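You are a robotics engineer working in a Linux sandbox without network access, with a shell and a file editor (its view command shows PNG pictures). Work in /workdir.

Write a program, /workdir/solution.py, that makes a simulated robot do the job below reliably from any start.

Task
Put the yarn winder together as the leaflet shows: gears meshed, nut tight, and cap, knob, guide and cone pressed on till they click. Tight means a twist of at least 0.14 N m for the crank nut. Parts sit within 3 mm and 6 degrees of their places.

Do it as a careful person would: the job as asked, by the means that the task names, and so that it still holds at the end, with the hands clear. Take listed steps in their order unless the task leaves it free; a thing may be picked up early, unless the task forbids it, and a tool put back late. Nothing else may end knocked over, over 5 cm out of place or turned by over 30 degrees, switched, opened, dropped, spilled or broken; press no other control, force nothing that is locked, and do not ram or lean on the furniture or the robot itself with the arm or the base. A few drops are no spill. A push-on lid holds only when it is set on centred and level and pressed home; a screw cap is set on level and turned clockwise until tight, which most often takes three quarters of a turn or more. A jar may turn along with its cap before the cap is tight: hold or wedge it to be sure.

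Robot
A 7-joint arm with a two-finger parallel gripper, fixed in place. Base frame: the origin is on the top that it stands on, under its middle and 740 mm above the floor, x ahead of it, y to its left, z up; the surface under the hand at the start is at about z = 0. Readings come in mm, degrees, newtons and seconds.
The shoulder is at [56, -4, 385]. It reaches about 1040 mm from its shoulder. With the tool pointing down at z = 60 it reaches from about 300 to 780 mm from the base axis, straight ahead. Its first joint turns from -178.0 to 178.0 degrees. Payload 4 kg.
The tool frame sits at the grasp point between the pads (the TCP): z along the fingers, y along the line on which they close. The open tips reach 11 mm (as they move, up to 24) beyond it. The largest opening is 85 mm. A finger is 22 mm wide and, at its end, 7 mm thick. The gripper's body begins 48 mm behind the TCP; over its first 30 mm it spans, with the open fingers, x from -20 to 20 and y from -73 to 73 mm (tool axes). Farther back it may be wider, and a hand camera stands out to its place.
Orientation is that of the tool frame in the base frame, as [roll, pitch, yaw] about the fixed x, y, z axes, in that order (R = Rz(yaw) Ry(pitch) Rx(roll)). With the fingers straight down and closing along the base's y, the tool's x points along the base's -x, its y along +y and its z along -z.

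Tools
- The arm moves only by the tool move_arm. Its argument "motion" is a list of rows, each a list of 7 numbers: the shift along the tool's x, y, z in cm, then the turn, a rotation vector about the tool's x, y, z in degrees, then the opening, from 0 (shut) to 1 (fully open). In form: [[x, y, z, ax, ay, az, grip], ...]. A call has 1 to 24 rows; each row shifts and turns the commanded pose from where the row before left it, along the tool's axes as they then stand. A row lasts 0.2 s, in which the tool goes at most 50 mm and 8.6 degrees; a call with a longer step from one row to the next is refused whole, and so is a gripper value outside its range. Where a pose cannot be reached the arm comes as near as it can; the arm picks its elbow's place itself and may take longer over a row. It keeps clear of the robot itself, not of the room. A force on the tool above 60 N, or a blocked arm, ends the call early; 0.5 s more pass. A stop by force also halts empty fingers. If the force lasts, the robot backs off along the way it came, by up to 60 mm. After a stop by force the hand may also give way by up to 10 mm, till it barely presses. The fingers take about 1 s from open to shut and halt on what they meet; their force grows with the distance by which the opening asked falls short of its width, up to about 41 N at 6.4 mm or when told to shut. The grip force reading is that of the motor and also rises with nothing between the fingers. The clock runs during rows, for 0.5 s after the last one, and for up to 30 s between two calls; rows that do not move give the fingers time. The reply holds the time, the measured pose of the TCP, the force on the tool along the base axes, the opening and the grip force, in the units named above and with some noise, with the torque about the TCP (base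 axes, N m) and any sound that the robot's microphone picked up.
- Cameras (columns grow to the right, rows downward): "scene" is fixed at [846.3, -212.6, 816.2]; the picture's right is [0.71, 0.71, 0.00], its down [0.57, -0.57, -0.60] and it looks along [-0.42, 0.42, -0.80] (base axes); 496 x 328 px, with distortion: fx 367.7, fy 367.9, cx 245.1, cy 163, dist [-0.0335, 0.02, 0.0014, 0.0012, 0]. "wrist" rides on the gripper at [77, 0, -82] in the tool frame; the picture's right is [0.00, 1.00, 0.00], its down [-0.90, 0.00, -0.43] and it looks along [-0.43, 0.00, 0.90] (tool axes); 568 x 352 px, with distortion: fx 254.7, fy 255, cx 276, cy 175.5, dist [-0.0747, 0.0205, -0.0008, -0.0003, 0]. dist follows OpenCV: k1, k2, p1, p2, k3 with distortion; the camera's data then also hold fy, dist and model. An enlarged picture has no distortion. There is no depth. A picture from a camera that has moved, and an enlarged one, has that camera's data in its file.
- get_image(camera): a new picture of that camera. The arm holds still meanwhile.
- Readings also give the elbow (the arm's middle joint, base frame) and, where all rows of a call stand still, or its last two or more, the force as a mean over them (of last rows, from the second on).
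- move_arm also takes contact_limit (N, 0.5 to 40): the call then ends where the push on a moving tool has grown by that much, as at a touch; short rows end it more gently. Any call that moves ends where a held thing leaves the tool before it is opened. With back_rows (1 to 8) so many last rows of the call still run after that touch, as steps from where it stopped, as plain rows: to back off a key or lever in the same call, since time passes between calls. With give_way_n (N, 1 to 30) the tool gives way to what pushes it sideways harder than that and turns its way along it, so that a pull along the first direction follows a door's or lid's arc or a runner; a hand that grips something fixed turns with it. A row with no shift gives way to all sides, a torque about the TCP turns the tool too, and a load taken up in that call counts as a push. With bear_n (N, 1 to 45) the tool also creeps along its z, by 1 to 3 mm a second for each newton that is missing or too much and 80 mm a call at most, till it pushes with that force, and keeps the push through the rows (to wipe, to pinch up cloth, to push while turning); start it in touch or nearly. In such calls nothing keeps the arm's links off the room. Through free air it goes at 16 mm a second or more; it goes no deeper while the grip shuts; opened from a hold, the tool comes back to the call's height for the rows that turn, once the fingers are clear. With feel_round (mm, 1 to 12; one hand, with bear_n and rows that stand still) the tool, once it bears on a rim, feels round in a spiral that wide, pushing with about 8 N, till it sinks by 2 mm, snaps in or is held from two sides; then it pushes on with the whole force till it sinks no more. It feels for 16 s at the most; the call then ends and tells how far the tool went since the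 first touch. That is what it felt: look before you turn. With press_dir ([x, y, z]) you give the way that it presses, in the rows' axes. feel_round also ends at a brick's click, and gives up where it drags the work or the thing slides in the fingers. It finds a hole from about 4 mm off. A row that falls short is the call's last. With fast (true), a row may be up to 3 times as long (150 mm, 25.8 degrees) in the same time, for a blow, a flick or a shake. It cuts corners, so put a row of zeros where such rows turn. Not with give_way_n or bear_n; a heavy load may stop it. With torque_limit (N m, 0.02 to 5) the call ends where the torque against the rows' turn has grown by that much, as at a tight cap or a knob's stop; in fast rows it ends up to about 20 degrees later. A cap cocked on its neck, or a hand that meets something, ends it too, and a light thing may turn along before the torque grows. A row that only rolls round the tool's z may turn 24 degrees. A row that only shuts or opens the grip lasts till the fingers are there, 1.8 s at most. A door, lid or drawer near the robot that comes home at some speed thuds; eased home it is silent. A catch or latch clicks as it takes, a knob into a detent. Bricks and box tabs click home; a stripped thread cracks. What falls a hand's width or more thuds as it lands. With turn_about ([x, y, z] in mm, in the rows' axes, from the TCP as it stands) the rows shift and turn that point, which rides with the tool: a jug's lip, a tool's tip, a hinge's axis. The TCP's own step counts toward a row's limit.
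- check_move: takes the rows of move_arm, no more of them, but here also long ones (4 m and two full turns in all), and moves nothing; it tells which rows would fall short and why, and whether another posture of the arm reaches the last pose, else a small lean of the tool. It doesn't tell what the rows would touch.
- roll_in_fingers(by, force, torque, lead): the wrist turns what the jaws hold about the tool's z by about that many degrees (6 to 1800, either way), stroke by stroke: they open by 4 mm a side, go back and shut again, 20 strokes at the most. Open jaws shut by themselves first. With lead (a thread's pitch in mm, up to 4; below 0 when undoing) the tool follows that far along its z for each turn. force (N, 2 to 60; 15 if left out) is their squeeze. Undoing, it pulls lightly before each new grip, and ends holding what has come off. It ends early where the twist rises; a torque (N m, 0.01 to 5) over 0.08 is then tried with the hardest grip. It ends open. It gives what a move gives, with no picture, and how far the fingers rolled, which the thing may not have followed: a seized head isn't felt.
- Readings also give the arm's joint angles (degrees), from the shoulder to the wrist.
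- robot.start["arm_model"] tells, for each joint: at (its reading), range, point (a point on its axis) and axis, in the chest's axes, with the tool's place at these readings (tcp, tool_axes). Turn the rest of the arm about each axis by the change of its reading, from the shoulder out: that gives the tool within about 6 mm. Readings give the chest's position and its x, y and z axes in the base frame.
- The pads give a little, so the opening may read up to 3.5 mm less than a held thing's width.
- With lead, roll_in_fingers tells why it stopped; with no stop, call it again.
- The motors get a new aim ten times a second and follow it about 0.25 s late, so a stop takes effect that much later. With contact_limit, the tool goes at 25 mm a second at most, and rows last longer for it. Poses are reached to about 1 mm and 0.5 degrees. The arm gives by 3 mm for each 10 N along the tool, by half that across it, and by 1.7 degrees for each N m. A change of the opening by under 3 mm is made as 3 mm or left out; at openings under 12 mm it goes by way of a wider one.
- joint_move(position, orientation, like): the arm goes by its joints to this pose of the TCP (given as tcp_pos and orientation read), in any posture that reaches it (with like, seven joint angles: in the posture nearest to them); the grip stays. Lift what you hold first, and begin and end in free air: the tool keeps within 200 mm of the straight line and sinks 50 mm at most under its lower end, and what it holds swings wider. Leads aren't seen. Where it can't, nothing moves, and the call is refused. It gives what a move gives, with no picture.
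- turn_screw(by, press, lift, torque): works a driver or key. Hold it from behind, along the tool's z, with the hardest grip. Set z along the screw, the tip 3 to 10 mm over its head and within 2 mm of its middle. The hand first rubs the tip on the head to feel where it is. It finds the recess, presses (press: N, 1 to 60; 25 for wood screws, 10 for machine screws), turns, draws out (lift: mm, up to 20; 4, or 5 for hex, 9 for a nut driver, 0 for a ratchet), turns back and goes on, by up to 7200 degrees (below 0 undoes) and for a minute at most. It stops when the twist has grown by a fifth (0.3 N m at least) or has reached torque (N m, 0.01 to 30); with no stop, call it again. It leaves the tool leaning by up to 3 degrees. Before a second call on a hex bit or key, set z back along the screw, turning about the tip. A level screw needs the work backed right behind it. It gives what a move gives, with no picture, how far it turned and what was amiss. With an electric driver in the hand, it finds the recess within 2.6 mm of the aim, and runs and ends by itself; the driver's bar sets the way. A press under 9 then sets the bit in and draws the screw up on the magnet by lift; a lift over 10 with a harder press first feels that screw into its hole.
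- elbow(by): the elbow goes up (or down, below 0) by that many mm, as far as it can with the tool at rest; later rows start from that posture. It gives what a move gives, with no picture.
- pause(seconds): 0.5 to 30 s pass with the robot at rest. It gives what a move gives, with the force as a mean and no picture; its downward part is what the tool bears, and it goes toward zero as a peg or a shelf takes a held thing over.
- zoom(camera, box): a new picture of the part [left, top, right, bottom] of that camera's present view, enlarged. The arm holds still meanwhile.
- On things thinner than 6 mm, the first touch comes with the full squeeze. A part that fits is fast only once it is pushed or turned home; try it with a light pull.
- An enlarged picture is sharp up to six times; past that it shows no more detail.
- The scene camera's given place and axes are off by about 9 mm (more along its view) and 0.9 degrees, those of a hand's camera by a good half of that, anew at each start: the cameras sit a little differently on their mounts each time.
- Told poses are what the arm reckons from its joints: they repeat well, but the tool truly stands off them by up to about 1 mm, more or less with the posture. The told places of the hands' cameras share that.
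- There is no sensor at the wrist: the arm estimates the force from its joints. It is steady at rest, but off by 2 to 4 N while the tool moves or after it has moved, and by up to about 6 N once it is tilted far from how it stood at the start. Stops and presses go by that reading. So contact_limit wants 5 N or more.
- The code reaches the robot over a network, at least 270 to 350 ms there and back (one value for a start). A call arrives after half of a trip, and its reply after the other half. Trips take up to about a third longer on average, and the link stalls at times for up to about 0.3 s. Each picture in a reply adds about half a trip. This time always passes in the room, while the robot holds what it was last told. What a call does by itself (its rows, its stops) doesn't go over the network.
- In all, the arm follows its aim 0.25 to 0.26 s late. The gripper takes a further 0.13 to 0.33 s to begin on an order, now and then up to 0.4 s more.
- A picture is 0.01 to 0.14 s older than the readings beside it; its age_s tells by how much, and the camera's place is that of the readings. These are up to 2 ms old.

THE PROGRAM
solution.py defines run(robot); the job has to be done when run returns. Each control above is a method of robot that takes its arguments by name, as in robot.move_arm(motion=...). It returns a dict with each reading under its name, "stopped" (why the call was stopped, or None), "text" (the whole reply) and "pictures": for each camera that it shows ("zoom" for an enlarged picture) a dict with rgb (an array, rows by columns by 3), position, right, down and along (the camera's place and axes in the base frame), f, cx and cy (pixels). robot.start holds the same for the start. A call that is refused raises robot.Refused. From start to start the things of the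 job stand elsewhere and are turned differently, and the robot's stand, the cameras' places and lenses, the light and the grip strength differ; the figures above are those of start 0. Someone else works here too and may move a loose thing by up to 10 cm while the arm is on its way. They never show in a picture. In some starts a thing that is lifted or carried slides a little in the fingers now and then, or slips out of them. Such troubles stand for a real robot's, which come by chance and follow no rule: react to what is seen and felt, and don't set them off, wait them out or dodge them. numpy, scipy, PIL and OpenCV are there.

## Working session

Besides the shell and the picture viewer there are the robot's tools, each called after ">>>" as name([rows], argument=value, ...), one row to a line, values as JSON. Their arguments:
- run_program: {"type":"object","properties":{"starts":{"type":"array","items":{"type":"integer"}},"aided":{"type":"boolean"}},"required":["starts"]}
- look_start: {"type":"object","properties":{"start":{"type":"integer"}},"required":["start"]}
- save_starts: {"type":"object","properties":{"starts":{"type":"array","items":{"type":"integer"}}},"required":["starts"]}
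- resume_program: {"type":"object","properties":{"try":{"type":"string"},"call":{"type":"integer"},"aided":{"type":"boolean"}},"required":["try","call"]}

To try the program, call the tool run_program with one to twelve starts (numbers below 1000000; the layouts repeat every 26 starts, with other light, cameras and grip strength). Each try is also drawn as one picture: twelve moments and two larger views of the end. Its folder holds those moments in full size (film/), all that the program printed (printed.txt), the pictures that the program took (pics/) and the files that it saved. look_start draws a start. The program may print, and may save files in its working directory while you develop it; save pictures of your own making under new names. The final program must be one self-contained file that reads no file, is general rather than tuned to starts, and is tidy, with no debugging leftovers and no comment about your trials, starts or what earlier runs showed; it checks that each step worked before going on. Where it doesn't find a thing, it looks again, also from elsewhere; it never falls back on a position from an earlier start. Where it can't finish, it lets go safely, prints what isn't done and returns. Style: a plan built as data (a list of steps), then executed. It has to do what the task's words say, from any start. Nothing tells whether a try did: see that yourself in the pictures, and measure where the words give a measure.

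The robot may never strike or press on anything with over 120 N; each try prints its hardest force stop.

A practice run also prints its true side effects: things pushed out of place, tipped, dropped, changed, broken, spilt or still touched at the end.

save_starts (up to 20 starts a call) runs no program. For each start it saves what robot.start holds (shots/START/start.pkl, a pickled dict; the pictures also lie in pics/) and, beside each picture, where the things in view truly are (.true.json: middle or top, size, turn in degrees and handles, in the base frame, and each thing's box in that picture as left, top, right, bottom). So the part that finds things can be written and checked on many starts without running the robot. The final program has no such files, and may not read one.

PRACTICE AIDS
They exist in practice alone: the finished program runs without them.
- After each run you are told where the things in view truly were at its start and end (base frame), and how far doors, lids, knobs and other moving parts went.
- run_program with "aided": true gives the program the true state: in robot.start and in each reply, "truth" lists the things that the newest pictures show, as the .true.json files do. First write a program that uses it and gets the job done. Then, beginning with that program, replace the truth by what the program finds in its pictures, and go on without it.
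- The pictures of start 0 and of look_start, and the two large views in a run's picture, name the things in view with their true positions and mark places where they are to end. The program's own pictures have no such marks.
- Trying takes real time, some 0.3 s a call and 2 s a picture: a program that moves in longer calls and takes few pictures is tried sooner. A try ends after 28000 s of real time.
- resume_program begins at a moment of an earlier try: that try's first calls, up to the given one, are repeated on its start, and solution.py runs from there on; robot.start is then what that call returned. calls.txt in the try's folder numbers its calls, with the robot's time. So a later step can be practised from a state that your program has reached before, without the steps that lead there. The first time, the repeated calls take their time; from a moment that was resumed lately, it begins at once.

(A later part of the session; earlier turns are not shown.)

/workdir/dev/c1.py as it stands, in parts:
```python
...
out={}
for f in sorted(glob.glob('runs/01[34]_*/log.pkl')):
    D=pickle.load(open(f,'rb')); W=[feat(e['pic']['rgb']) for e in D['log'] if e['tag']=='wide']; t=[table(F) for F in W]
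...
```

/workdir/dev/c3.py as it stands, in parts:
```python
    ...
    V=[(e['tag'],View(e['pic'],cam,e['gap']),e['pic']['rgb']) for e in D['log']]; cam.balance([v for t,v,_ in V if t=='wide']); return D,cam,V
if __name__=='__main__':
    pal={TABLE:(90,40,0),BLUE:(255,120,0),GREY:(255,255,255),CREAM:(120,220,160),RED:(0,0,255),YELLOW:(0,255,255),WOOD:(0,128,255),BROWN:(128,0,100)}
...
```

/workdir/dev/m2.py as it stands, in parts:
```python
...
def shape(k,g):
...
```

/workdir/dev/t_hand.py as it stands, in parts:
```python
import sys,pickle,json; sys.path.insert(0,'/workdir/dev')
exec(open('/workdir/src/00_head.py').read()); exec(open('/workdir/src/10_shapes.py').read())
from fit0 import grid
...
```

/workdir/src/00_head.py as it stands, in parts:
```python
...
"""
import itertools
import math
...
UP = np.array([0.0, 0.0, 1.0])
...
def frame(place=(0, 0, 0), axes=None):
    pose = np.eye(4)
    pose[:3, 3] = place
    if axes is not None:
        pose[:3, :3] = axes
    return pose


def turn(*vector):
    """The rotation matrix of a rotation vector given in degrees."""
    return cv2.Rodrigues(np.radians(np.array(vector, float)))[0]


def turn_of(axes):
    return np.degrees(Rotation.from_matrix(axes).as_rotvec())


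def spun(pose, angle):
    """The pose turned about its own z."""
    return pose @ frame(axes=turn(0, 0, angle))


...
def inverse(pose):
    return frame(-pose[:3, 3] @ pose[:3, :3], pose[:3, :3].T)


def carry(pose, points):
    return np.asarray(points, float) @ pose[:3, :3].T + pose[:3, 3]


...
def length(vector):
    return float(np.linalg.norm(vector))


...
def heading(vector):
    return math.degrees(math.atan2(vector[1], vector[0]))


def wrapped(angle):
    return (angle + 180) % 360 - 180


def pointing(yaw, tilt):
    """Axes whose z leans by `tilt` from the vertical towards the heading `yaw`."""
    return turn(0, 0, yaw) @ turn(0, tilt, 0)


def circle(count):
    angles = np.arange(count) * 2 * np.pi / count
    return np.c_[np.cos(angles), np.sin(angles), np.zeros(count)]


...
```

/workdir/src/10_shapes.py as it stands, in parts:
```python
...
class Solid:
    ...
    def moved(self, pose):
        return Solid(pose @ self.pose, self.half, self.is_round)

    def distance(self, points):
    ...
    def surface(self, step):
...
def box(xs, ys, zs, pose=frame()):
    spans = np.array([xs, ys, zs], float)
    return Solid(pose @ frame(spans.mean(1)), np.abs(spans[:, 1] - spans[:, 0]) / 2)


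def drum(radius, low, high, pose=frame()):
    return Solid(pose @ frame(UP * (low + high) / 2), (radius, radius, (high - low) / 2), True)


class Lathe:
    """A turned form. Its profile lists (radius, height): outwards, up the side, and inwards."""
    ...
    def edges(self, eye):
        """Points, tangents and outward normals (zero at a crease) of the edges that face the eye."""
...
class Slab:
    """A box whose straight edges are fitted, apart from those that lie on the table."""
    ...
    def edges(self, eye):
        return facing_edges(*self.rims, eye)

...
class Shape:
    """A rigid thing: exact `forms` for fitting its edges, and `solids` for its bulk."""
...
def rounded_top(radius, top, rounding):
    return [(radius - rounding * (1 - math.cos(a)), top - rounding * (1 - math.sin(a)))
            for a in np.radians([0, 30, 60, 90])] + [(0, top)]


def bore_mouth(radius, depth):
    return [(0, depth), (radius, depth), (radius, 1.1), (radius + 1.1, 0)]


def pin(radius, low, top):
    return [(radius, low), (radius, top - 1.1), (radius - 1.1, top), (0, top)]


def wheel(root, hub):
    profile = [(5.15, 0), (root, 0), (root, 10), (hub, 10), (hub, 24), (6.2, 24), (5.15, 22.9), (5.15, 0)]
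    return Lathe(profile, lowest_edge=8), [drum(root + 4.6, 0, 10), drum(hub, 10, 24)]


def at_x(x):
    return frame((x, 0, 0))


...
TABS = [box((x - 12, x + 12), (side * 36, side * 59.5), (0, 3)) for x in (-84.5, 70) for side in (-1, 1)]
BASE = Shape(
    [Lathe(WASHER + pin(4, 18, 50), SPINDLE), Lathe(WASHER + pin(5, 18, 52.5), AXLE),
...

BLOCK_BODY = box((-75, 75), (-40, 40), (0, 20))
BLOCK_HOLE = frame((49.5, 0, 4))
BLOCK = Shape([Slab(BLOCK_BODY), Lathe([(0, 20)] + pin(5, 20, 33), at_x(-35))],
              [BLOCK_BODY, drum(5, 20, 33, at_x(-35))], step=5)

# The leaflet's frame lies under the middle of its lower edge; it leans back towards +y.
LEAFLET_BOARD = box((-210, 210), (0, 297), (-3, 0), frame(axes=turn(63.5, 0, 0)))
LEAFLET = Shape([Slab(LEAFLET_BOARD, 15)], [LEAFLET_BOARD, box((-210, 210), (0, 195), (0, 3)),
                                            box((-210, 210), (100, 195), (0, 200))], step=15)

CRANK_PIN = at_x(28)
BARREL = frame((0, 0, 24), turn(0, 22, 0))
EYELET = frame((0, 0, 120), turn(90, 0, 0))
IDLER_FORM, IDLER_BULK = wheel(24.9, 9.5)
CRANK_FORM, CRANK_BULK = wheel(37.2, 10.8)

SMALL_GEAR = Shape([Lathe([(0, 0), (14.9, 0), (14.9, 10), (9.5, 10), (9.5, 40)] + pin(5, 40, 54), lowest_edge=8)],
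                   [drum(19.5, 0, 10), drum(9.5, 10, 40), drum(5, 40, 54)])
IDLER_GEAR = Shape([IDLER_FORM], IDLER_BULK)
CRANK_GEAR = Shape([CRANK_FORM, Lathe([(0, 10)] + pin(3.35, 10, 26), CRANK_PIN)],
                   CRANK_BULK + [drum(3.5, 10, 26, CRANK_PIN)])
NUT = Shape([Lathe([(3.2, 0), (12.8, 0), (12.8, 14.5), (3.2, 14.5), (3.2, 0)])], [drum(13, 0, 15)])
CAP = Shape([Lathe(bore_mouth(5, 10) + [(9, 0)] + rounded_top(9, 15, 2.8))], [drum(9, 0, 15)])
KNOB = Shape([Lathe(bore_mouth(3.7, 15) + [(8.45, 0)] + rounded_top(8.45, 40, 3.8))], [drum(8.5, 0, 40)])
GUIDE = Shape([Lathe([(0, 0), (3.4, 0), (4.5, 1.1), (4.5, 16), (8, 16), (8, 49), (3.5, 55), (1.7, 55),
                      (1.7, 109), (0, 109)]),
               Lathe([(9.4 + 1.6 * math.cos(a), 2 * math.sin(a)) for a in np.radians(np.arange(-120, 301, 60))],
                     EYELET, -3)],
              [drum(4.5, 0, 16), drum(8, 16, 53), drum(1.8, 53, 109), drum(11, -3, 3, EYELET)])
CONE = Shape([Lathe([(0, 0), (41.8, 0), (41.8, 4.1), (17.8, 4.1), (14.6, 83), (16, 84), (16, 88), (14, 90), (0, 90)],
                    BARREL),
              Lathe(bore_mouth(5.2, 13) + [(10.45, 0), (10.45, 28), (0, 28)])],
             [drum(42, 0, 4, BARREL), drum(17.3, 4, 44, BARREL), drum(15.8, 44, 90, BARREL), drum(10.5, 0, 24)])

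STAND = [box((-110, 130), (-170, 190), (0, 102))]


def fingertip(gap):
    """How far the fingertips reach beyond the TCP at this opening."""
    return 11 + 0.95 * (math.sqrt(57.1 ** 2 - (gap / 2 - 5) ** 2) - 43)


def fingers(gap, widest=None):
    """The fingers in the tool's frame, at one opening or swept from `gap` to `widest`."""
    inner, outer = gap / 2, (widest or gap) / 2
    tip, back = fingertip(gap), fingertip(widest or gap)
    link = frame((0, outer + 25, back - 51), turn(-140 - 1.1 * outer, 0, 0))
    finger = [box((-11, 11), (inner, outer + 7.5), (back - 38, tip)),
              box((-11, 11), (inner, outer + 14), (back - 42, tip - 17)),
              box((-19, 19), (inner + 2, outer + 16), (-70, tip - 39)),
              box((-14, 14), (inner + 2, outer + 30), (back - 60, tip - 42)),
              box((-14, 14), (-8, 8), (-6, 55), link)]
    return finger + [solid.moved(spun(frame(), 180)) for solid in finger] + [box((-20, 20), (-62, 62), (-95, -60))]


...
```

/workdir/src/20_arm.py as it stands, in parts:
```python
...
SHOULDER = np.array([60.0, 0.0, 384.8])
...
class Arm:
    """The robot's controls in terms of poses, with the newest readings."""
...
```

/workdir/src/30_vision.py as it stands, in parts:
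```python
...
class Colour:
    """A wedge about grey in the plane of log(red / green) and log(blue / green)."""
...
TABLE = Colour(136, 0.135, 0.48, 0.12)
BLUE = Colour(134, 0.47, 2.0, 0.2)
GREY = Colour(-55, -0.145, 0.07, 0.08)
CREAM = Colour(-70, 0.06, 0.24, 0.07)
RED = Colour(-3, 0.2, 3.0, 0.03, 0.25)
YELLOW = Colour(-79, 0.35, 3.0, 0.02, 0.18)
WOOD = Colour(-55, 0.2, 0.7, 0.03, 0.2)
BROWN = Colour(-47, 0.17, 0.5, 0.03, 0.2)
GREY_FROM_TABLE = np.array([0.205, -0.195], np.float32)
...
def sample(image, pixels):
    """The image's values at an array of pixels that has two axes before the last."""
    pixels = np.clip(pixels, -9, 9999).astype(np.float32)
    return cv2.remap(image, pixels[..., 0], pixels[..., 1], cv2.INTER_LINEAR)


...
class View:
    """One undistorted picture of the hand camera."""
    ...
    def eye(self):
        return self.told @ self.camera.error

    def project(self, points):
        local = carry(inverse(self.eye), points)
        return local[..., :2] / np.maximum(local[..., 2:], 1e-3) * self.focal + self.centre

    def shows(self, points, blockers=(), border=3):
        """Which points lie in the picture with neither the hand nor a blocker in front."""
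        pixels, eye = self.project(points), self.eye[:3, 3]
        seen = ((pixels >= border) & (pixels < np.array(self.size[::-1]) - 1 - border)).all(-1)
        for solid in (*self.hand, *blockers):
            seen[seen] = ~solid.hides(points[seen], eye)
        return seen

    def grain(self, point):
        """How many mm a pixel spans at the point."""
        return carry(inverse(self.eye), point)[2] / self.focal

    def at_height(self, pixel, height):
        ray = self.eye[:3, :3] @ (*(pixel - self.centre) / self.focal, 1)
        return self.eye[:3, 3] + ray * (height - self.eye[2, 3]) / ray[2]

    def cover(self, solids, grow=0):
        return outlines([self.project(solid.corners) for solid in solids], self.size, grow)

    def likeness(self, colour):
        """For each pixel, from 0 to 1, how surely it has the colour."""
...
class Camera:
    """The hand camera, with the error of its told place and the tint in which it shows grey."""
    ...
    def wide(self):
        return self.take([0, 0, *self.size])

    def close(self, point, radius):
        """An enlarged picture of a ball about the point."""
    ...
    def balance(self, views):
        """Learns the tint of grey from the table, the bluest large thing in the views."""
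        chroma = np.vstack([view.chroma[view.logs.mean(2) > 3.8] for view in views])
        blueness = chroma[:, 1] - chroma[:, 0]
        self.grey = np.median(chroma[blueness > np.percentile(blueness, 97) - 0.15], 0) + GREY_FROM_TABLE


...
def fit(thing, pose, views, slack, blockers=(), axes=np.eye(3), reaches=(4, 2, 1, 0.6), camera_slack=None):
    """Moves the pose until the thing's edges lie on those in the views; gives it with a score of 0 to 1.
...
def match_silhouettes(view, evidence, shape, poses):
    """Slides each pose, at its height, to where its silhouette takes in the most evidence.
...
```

View /workdir/out/a.png

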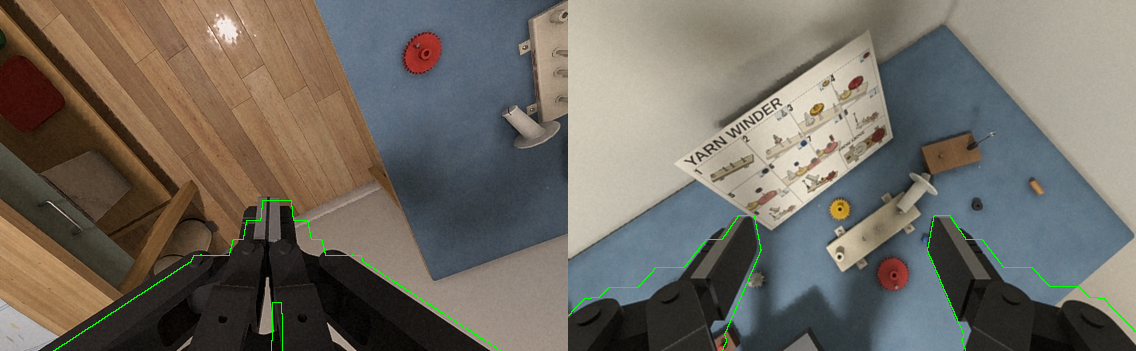

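```bash
cd /workdir && python - <<'EOF'
s=open('src/10_shapes.py').read()
s=s.replace("box((-11, 11), (inner, outer + 14), (back - 42, tip - 17)),","box((-11, 11), (inner, outer + 12.5), (back - 42, tip - 6)),")
a=s.index("BLOCK_BODY ="); b=s.index("def fingertip")
s=s[:a]+'''BLOCK_BODY = box((-75, 75), (-40, 40), (0, 20))
BLOCK_HOLES = [frame((x, 0, 4)) for x in (-49.5, 49.5)]
BLOCK_SHAPE = Shape([Slab(BLOCK_BODY)], [BLOCK_BODY, drum(5, 20, 33, at_x(-35)), drum(5, 20, 33, at_x(35))], step=4)

# The leaflet's frame lies under the middle of its lower edge; it leans back towards +y.
LEAFLET_SHAPE = Shape([], [box((-212, 212), (0, 297), (-3, 0), frame(axes=turn(63.5, 0, 0))),
                           box((-212, 212), (0, 195), (0, 3)), box((-212, 212), (135, 195), (0, 265))], step=6)

CRANK_PIN = frame((28, 0, 10))
BARREL = frame((0, 0, 24), turn(0, 22, 0))
EYELET = frame((0, 0, 120), turn(90, 0, 0))

SMALL_GEAR_SHAPE = Shape(
    [Lathe([(0, 0), (14.9, 0), (14.9, 10), (9.5, 10), (9.5, 40)] + pin(5, 40, 54), lowest_edge=8)],
    [drum(19.5, 0, 10), drum(9.5, 10, 40), drum(5, 40, 54)])
IDLER_SHAPE = wheel(24.9, 9.5)
CRANK_GEAR_SHAPE = wheel(37.2, 10.8, drum(3.5, 0, 16, CRANK_PIN))
PIN_SHAPE = Shape([Lathe([(0, 0)] + pin(3.35, 0, 16))], [drum(3.4, 0, 16)])
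NUT_SHAPE = Shape([Lathe([(3.2, 0), (12.8, 0), (12.8, 14.5), (3.2, 14.5), (3.2, 0)])], [drum(13, 0, 15)])
CAP_SHAPE = Shape([Lathe(bore_mouth(5, 10) + [(9, 0)] + rounded_top(9, 15, 2.8))], [drum(9, 0, 15)])
KNOB_SHAPE = Shape([Lathe(bore_mouth(3.7, 15) + [(8.45, 0)] + rounded_top(8.45, 40, 3.8))], [drum(8.5, 0, 40)])
GUIDE_SHAPE = Shape(
    [Lathe([(0, 0), (3.4, 0), (4.5, 1.1), (4.5, 16), (8, 16), (8, 49), (3.5, 55), (1.7, 55), (1.7, 109), (0, 109)]),
     Lathe([(9.4 + 1.6 * math.cos(a), 2 * math.sin(a)) for a in np.radians(np.arange(-120, 301, 60))], EYELET, -3)],
    [drum(4.5, 0, 16), drum(8, 16, 53), drum(1.8, 53, 109), drum(11, -3, 3, EYELET)])
CONE_SHAPE = Shape(
    [Lathe([(0, 0), (41.8, 0), (41.8, 4.1), (17.8, 4.1), (14.6, 83), (16, 84), (16, 88), (14, 90), (0, 90)], BARREL),
     Lathe(bore_mouth(5.2, 13) + [(10.45, 0), (10.45, 28), (0, 28)])],
    [drum(42, 0, 4, BARREL), drum(17.3, 4, 44, BARREL), drum(15.8, 44, 90, BARREL), drum(10.5, 0, 24)])

STAND = Shape([], [box((-110, 130), (-170, 190), (0, 102)), drum(55, 0, 440, at_x(60)),
                   drum(30, 0, 900, frame((-70, 160, 0)))], step=6)


'''+s[b:]
s=s.replace('''def wheel(root, hub):
    profile = [(5.15, 0), (root, 0), (root, 10), (hub, 10), (hub, 24), (6.2, 24), (5.15, 22.9), (5.15, 0)]
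    return Lathe(profile, lowest_edge=8), [drum(root + 4.6, 0, 10), drum(hub, 10, 24)]
''','''def wheel(root, hub, *extras):
    profile = [(5.15, 0), (root, 0), (root, 10), (hub, 10), (hub, 24), (6.2, 24), (5.15, 22.9), (5.15, 0)]
    return Shape([Lathe(profile, lowest_edge=8)], [drum(root + 4.6, 0, 10), drum(hub, 10, 24), *extras])
''').replace("BASE = Shape(","BASE_SHAPE = Shape(")
open('src/10_shapes.py','w').write(s)
s=open('src/30_vision.py').read()
s=s.replace("CREAM = Colour(-70, 0.06, 0.24, 0.07)","WHITE = Colour(-55, -0.145, 0.035, 0.08)\nCREAM = Colour(-60, -0.145, 0.22, 0.08)").replace("WOOD = Colour(-55, 0.2, 0.7, 0.03, 0.2)\nBROWN = Colour(-47, 0.17, 0.5, 0.03, 0.2)","WOOD = Colour(-52, 0.14, 0.7, 0.03, 0.22)")
open('src/30_vision.py','w').write(s)
EOF
cat > src/40_world.py <<'EOF'


# --------------------------------------------------------------------------------------- things

@dataclass(frozen=True, eq=False)
class Grip:
    """The round stretch of a part that the pads close on, and the slant at which that is best done."""
    width: float
    low: float
    high: float
    slant: float = 0.0
    axis: np.ndarray = field(default_factory=frame)


@dataclass(frozen=True, eq=False)
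class Rest:
    """A way to lie: the tilts of the thing's axis, and how many headings and rolls tell it apart."""
    tilts: tuple = (0,)
    headings: int = 1
    rolls: int = 1
    floor: float = 0.0
    slack: tuple = (10, 10, 0.5, 0.3, 0.3, 10)


@dataclass(frozen=True, eq=False)
class Thing:
    """Its first rest is the one that it comes in. `sure` is the score that proves a find."""
    name: str
    shape: Shape
    colour: Colour
    rests: tuple
    grip: Grip = None
    sure: float = 0.45

    def laid(self, axes, floor=0.0):
        """The pose with these axes that has its middle over the origin and its foot on `floor`."""
        middle = axes @ self.shape.middle
        return frame((-middle[0], -middle[1], floor - (self.shape.cloud @ axes[2]).min()), axes)

    @functools.cache
    def resting(self, rest):
        axis = self.grip.axis[:3, :3] if self.grip else np.eye(3)
        return np.array([self.laid(pointing(yaw, tilt) @ turn(0, 0, roll) @ axis.T, rest.floor)
                         for tilt in rest.tilts for yaw in np.arange(0, 360, 360 / rest.headings)
                         for roll in np.arange(0, 360, 360 / rest.rolls)])


def toppled(*tilts, rolls=1):
    return Rest(tilts, 24, rolls, slack=(10, 10, 6, 10, 10, 10))


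UPRIGHT, UPSIDE_DOWN = Rest(), Rest((180,))

BASE = Thing('base', BASE_SHAPE, CREAM, (Rest(headings=72),))
LEAFLET = Thing('leaflet', LEAFLET_SHAPE, GREY, ())
BLOCK = Thing('peg block', BLOCK_SHAPE, WOOD, (Rest(headings=48),))
PIN = Thing('crank pin', PIN_SHAPE, GREY, ())
SMALL_GEAR = Thing('small gear', SMALL_GEAR_SHAPE, GREY, (UPRIGHT, toppled(105)), Grip(19, 10, 40))
IDLER = Thing('idler gear', IDLER_SHAPE, YELLOW, (UPRIGHT, UPSIDE_DOWN), Grip(19, 10, 24))
CRANK_GEAR = Thing('crank gear', CRANK_GEAR_SHAPE, RED, (UPRIGHT, UPSIDE_DOWN), Grip(21.6, 10, 24))
NUT = Thing('crank nut', NUT_SHAPE, GREY, (UPRIGHT, toppled(90)), Grip(26, 0, 15))
CAP = Thing('axle cap', CAP_SHAPE, BLUE, (UPRIGHT, UPSIDE_DOWN, toppled(90)), Grip(18, 0, 13))
KNOB = Thing('crank knob', KNOB_SHAPE, WOOD, (Rest((90,), 36), UPRIGHT), Grip(17, 10, 37, 54))
GUIDE = Thing('yarn guide', GUIDE_SHAPE, GREY, (Rest(headings=12, floor=4), toppled(90, rolls=4)),
              Grip(16, 22, 49, 54))
CONE = Thing('winding cone', CONE_SHAPE, WHITE, (toppled(107, 92, 77, rolls=8), Rest((180,), 24)),
             Grip(35, 8, 50, 63, BARREL))
LOOSE = (BLOCK, CONE, CRANK_GEAR, IDLER, SMALL_GEAR, GUIDE, NUT, KNOB, CAP)


# ---------------------------------------------------------------------------------------- world

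CORNER, EXTENT = np.array([-400.0, -1120.0]), np.array([1680, 2240])
COARSE, FINE = 8, 2
BARE, TALL = -99.0, 900.0


def grid(cell, corner=CORNER, extent=EXTENT):
    """The middles of the cells of a grid on the table, as an array of points by x and y."""
    xs, ys = (start + np.arange(cell / 2, size, cell) for start, size in zip(corner, extent))
    return np.stack(np.broadcast_arrays(xs[:, None], ys, 0.0), -1)


class Room:
    """The height of everything that is in the hand's way, over each spot of the table."""

    def __init__(self, unknown, clouds):
        self.heights = np.kron(unknown, np.ones((COARSE // FINE,) * 2, np.float32))
        for cloud in clouds:
            np.maximum.at(self.heights, self.cells(cloud), cloud[:, 2])
        self.grown = {}

    def cells(self, points):
        return tuple(np.clip(((points[..., i] - CORNER[i]) / FINE).astype(int), 0, self.heights.shape[i] - 1)
                     for i in (0, 1))

    def clears(self, poses, cloud, margin):
        """For each pose, whether the cloud stays `margin` from everything and above the table."""
        if margin not in self.grown:
            cells = round(margin / FINE)
            square = cv2.dilate(self.heights, np.ones((2 * (cells // 2) + 1,) * 2, np.uint8))
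            cross = cv2.getStructuringElement(cv2.MORPH_CROSS, (3, 3))
            self.grown[margin] = np.maximum(cv2.dilate(square, cross, iterations=cells - cells // 2), 0) + margin / 2
        points = cloud @ poses[:, :3, :3].transpose(0, 2, 1) + poses[:, None, :3, 3]
        return (points[..., 2] > self.grown[margin][self.cells(points)]).all(1)

    def space(self, points):
        """How far each point on the table is from the nearest thing."""
        taken = cv2.dilate(self.heights, np.ones((3, 3), np.uint8)) > 0
        return cv2.distanceTransform(np.uint8(~taken), cv2.DIST_L2, 5)[self.cells(points)] * FINE


class World:
    """What the pictures have shown: where the known things are, and how tall the rest may be."""

    def __init__(self, camera):
        self.camera = camera
        self.poses = {}
        self.doubted = set(LOOSE)
        self.fallen = set()
        self.fixed = {BASE, LEAFLET}
        self.ground = grid(COARSE)
        self.unknown = np.full(self.ground.shape[:2], TALL, np.float32)

    def solids(self, *without):
        return [solid.moved(pose) for thing, pose in self.poses.items() if thing not in without
                for solid in thing.shape.solids]

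    def middle(self, thing):
        return carry(self.poses[thing], thing.shape.middle)

    def room(self, *without):
        out = self.ground - SHOULDER
        radius, ahead = np.hypot(out[..., 0], out[..., 1]), out[..., 0] > 0.45 * np.abs(out[..., 1])
        unknown = np.where(radius < np.where(ahead, 490, 230), np.minimum(self.unknown, 300), self.unknown)
        unknown[STAND.solids[0].distance(self.ground) < 12] = BARE
        if LEAFLET in self.poses:
            unknown[LEAFLET_SHAPE.solids[1].moved(self.poses[LEAFLET]).distance(self.ground) < 14] = BARE
        return Room(unknown, [STAND.cloud] + [carry(pose, thing.shape.cloud) for thing, pose in self.poses.items()
                                              if thing not in without])

    def carve(self, view):
        """Lowers the unknown to the lines of sight that end on the table or on a known thing."""
        free = cv2.morphologyEx(np.uint8(view.likeness(TABLE) > 0.5), cv2.MORPH_CLOSE, np.ones((3, 3), np.uint8))
        count, labels, stats, _ = cv2.connectedComponentsWithStats(free)
        free = (labels > 0) & (stats[labels, cv2.CC_STAT_AREA] > 1500)
        free = (free | view.cover(self.solids(LEAFLET, *self.doubted), 4)) & ~view.cover(view.hand, 3)
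        for level in range(0, 450, 15):
            higher = self.unknown > level
            columns, rows = np.round(np.clip(view.project(self.ground[higher] + UP * level), -1, 9999)).astype(int).T
            seen = (columns >= 0) & (rows >= 0) & (columns < view.size[1]) & (rows < view.size[0])
            seen[seen] = free[rows[seen], columns[seen]]
            self.unknown[higher] = np.where(seen, level or BARE, self.unknown[higher])

    def place_leaflet(self):
        """Finds the leaflet by its lower edge: a line of its length, near the base, with table in front."""
        along = np.arange(-200, 201, 10)
        marks = [(x, y, -1) for x in along for y in (10, 26)] + [(x, y, 1) for x in along for y in (-10, -22)]
        marks = np.array(marks + [(x, y, 3) for x in (-238, -224, 224, 238) for y in (-10, 0, 10)], float)
        first = np.clip((self.poses[BASE][:2, 3] - CORNER) // COARSE - 70, 0, None).astype(int)
        bare = np.float32(self.unknown[first[0]:first[0] + 141, first[1]:first[1] + 141] < 0) * 2 - 1
        best = 0.0
        for yaw in range(0, 360, 2):
            kernel = np.zeros((63, 63), np.float32)
            cells = np.round(marks[:, :2] @ turn(0, 0, yaw)[:2, :2].T / COARSE).astype(int) + 31
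            np.add.at(kernel, tuple(cells.T), marks[:, 2] / np.abs(marks[:, 2]).sum())
            _, score, _, (j, i) = cv2.minMaxLoc(cv2.matchTemplate(bare, kernel, cv2.TM_CCORR))
            if score > max(best, 0.55):
                best = score
                self.poses[LEAFLET] = frame(self.ground[first[0] + i + 31, first[1] + j + 31], turn(0, 0, yaw))

    def evidence(self, view, thing):
        """For each pixel: 1 where it may show the thing, below 0 where it shows something else."""
        like = view.likeness(thing.colour)
        evidence = 1.3 * like - 0.3 - 0.7 * view.likeness(TABLE)
        alike = [other for other in self.poses if other not in (thing, *self.doubted)
                 and (other is LEAFLET or abs(other.colour.hue - thing.colour.hue) < 1
                      or (other is BASE and thing.colour is GREY))]
        others = [solid.moved(self.poses[other]) for other in alike for solid in other.shape.solids]
        evidence[view.cover(view.hand + others, 2)] = -0.1
        return evidence

    def sightings(self, view, thing):
        """Places where the view shows a patch of the thing's colour and size on the table."""
        usual = thing.resting(thing.rests[0])[0]
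        solids = sorted(thing.shape.solids, key=lambda solid: -solid.half.prod())
        size, height = np.sqrt(np.sort(solids[0].half)[1:].prod()), carry(usual, solids[0].pose[:3, 3])[2]
        centre = self.poses.get(BASE, frame(view.eye[:3, 3]))[:2, 3]
        points = grid(max(2.5, size / 4), centre - 620, (1240, 1240)) + UP * height
        pixels, spread = view.project(points), size / max(2.5, size / 4)
        like = sample(np.maximum(self.evidence(view, thing), 0), pixels)
        table = cv2.GaussianBlur(sample(view.likeness(TABLE), pixels), (0, 0), 1.6 * spread)
        near, round_about = (cv2.GaussianBlur(like, (0, 0), k * spread) for k in (0.55, 1.6))
        promise = (near - round_about) * np.minimum(table * 4, 1)
        peaks = (promise > 0.15) & (promise == ndimage.maximum_filter(promise, int(3 * spread)))
        return list(points[peaks][np.argsort(-promise[peaks])])

    def recognise(self, view, thing, point):
        """The pose, rest and score that best explain the thing's colour near the point."""
        evidence, blockers = self.evidence(view, thing), self.solids(thing, *self.doubted)
        best = None, None, 0.0
        for rest in thing.rests:
            poses = thing.resting(rest).copy()
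            poses[:, :2, 3] += view.at_height(view.project(point), carry(poses[0], thing.shape.middle)[2])[:2]
            tried = []
            for pose, fill in match_silhouettes(view, evidence, thing.shape, poses):
                if fill < 0.15 or len(tried) == (6 if rest.rolls > 1 else 2):
                    break
                if all(length(turn_of(pose[:3, :3] @ other[:3, :3].T)) > 40 for other in tried):
                    tried.append(pose)
                    reach = max(2.0, thing.shape.radius / 10)
                    pose, score = fit(thing, pose, [view], rest.slack, blockers, reaches=(reach, reach / 2, 1, 0.6))
                    score *= 1.0 if rest is thing.rests[0] else 0.9
                    best = max(best, (pose, rest, score), key=lambda find: find[2])
            if best[2] > thing.sure and thing not in self.fallen:
                break
        return best

    def examine(self, thing, point):
        """Takes a close picture at the point and, if the thing is there, notes its pose."""
        view = self.camera.close(point, 1.25 * thing.shape.radius + 12)
        pose, _, score = self.recognise(view, thing, point)
        if score < thing.sure:
            return None
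        self.poses[thing] = find_pin(view, pose) if thing is CRANK_GEAR else pose
        self.doubted.discard(thing)
        return view

    def has_left(self, view, thing):
        """Whether the view shows bare table where the thing was."""
        bulk = max(thing.shape.solids, key=lambda solid: solid.half.prod())
        points = carry(self.poses[thing] @ bulk.pose, circle(8) * bulk.half * 0.5)
        points = points[view.shows(points, self.solids(thing), 8)]
        return len(points) > 4 and sample(view.likeness(TABLE), view.project(points)[None]).mean() > 0.35

    def glance(self):
        """Takes a wide picture, notices what has moved, and seeks all that is in doubt."""
        view = self.camera.wide()
        self.doubted |= {thing for thing in self.poses if thing not in self.fixed and self.has_left(view, thing)}
        for thing in LOOSE:
            if thing in self.doubted:
                points = self.sightings(view, thing)[:3]
                if thing is GUIDE and BLOCK in self.poses:
                    points[:0] = [carry(self.poses[BLOCK] @ hole, thing.shape.middle) for hole in BLOCK_HOLES]
                any(view.shows(point[None], border=6)[0] and self.examine(thing, point) for point in points)
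        self.carve(view)


def find_pin(view, pose):
    """The crank gear's pose, turned about its axle so that its pin is where the view shows it."""
    poses = [spun(pose, angle) for angle in range(0, 360, 2)]
    points = np.array([carry(turned @ CRANK_PIN, [UP * z for z in (4, 8, 12, 16)]) for turned in poses])
    grey = sample(cv2.GaussianBlur(view.likeness(GREY), (0, 0), 1.5 / view.grain(pose[:3, 3])), view.project(points))
    return poses[(grey * view.shows(points.reshape(-1, 3)).reshape(grey.shape)).sum(1).argmax()]
EOF
sed -i 's/^import itertools/import functools\nimport itertools/' src/00_head.py
cat > dev/v1.py <<'EOF'
# offline: sightings on wides + recognise on stored zooms
import pickle,glob,cv2,numpy as np,sys,time
sys.path.insert(0,'dev'); from fit0 import grid as mont
exec(''.join(open(f).read() for f in sorted(glob.glob('src/[0-4]*.py'))))
np.set_printoptions(precision=2,suppress=True,linewidth=200)
class FR: pass
def load(f):
    D=pickle.load(open(f,'rb')); r=FR(); r.start=D['start']; arm=Arm(r); cam=Camera(arm)
    V=[(e['tag'],View(e['pic'],cam,e['gap']),e['pic']['rgb']) for e in D['log']]; cam.balance([v for t,v,_ in V if t=='wide'])
    for t,v,rgb in V: v.rgb=rgb
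    return D,cam,V
def overlay(v,items,sc=1):
    im=cv2.resize(v.rgb,None,fx=sc,fy=sc,interpolation=cv2.INTER_CUBIC)[:,:,::-1].copy()
    for th,pose in items:
        if pose is None: continue
        P,_,O=th.shape.edges(carry(inverse(pose),v.eye[:3,3])) if th.shape.forms else (th.shape.solids[0].surface(20),0,np.ones((999,3)))
        for u,o in zip(v.project(carry(pose,P)),O): cv2.circle(im,tuple(np.round(((u+.5)*sc-.5)*8).astype(int).clip(-99999,99999).tolist()),9,(0,255,0) if o.any() else (255,0,255),-1,cv2.LINE_AA,3)
    return im
BY={t.name:t for t in LOOSE}
FILES=sorted(glob.glob('runs/01[34]_*/log.pkl'))
if __name__=='__main__':
    res={}; ims=[]
    for f in FILES:
        D,cam,V=load(f); W=World(cam); t0=time.time(); out=[]
        wides=[v for t,v,_ in V if t=='wide']; best=(None,None,0)
        for v in wides:
            for p in W.sightings(v,BASE)[:2]:
                r=W.recognise(v,BASE,p); out.append(round(r[2],2))
                if r[2]>best[2]: best=r; bv=v
        W.poses[BASE]=best[0]
        for v in wides: W.carve(v)
        W.place_leaflet(); L=W.poses.get(LEAFLET); lt=min((t for n,t in D['truth'].items() if n.startswith('leaflet')),key=lambda t:length(np.array(t['centre'])-best[0][:3,3]))
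        print(f[9:16],out,best[0][:2,3].round(0),round(heading(best[0][:3,0])),'leaf',None if L is None else ((carry(L,(0,92,133))-lt['centre']).round(0),round(wrapped(heading(L[:3,0])-lt['yaw']))),round(time.time()-t0,1))
        ims.append(overlay(bv,[(BASE,best[0])]+([(LEAFLET,L)] if L is not None else []))[:260])
    mont([cv2.resize(i,None,fx=.7,fy=.7,interpolation=cv2.INTER_AREA) for i in ims],4,'out/a.png')
EOF
python dev/v1.py
```

```text
Traceback (most recent call last):
  File "/workdir/dev/v1.py", line 32, in <module>
    W.place_leaflet(); L=W.poses.get(LEAFLET); lt=min((t for n,t in D['truth'].items() if n.startswith('leaflet')),key=lambda t:length(np.array(t['centre'])-best[0][:3,3]))
                                                  ~~~^^^^^^^^^^^^^^^^^^^^^^^^^^^^^^^^^^^^^^^^^^^^^^^^^^^^^^^^^^^^^^^^^^^^^^^^^^^^^^^^^^^^^^^^^^^^^^^^^^^^^^^^^^^^^^^^^^^^^^^
ValueError: min() iterable argument is empty
```

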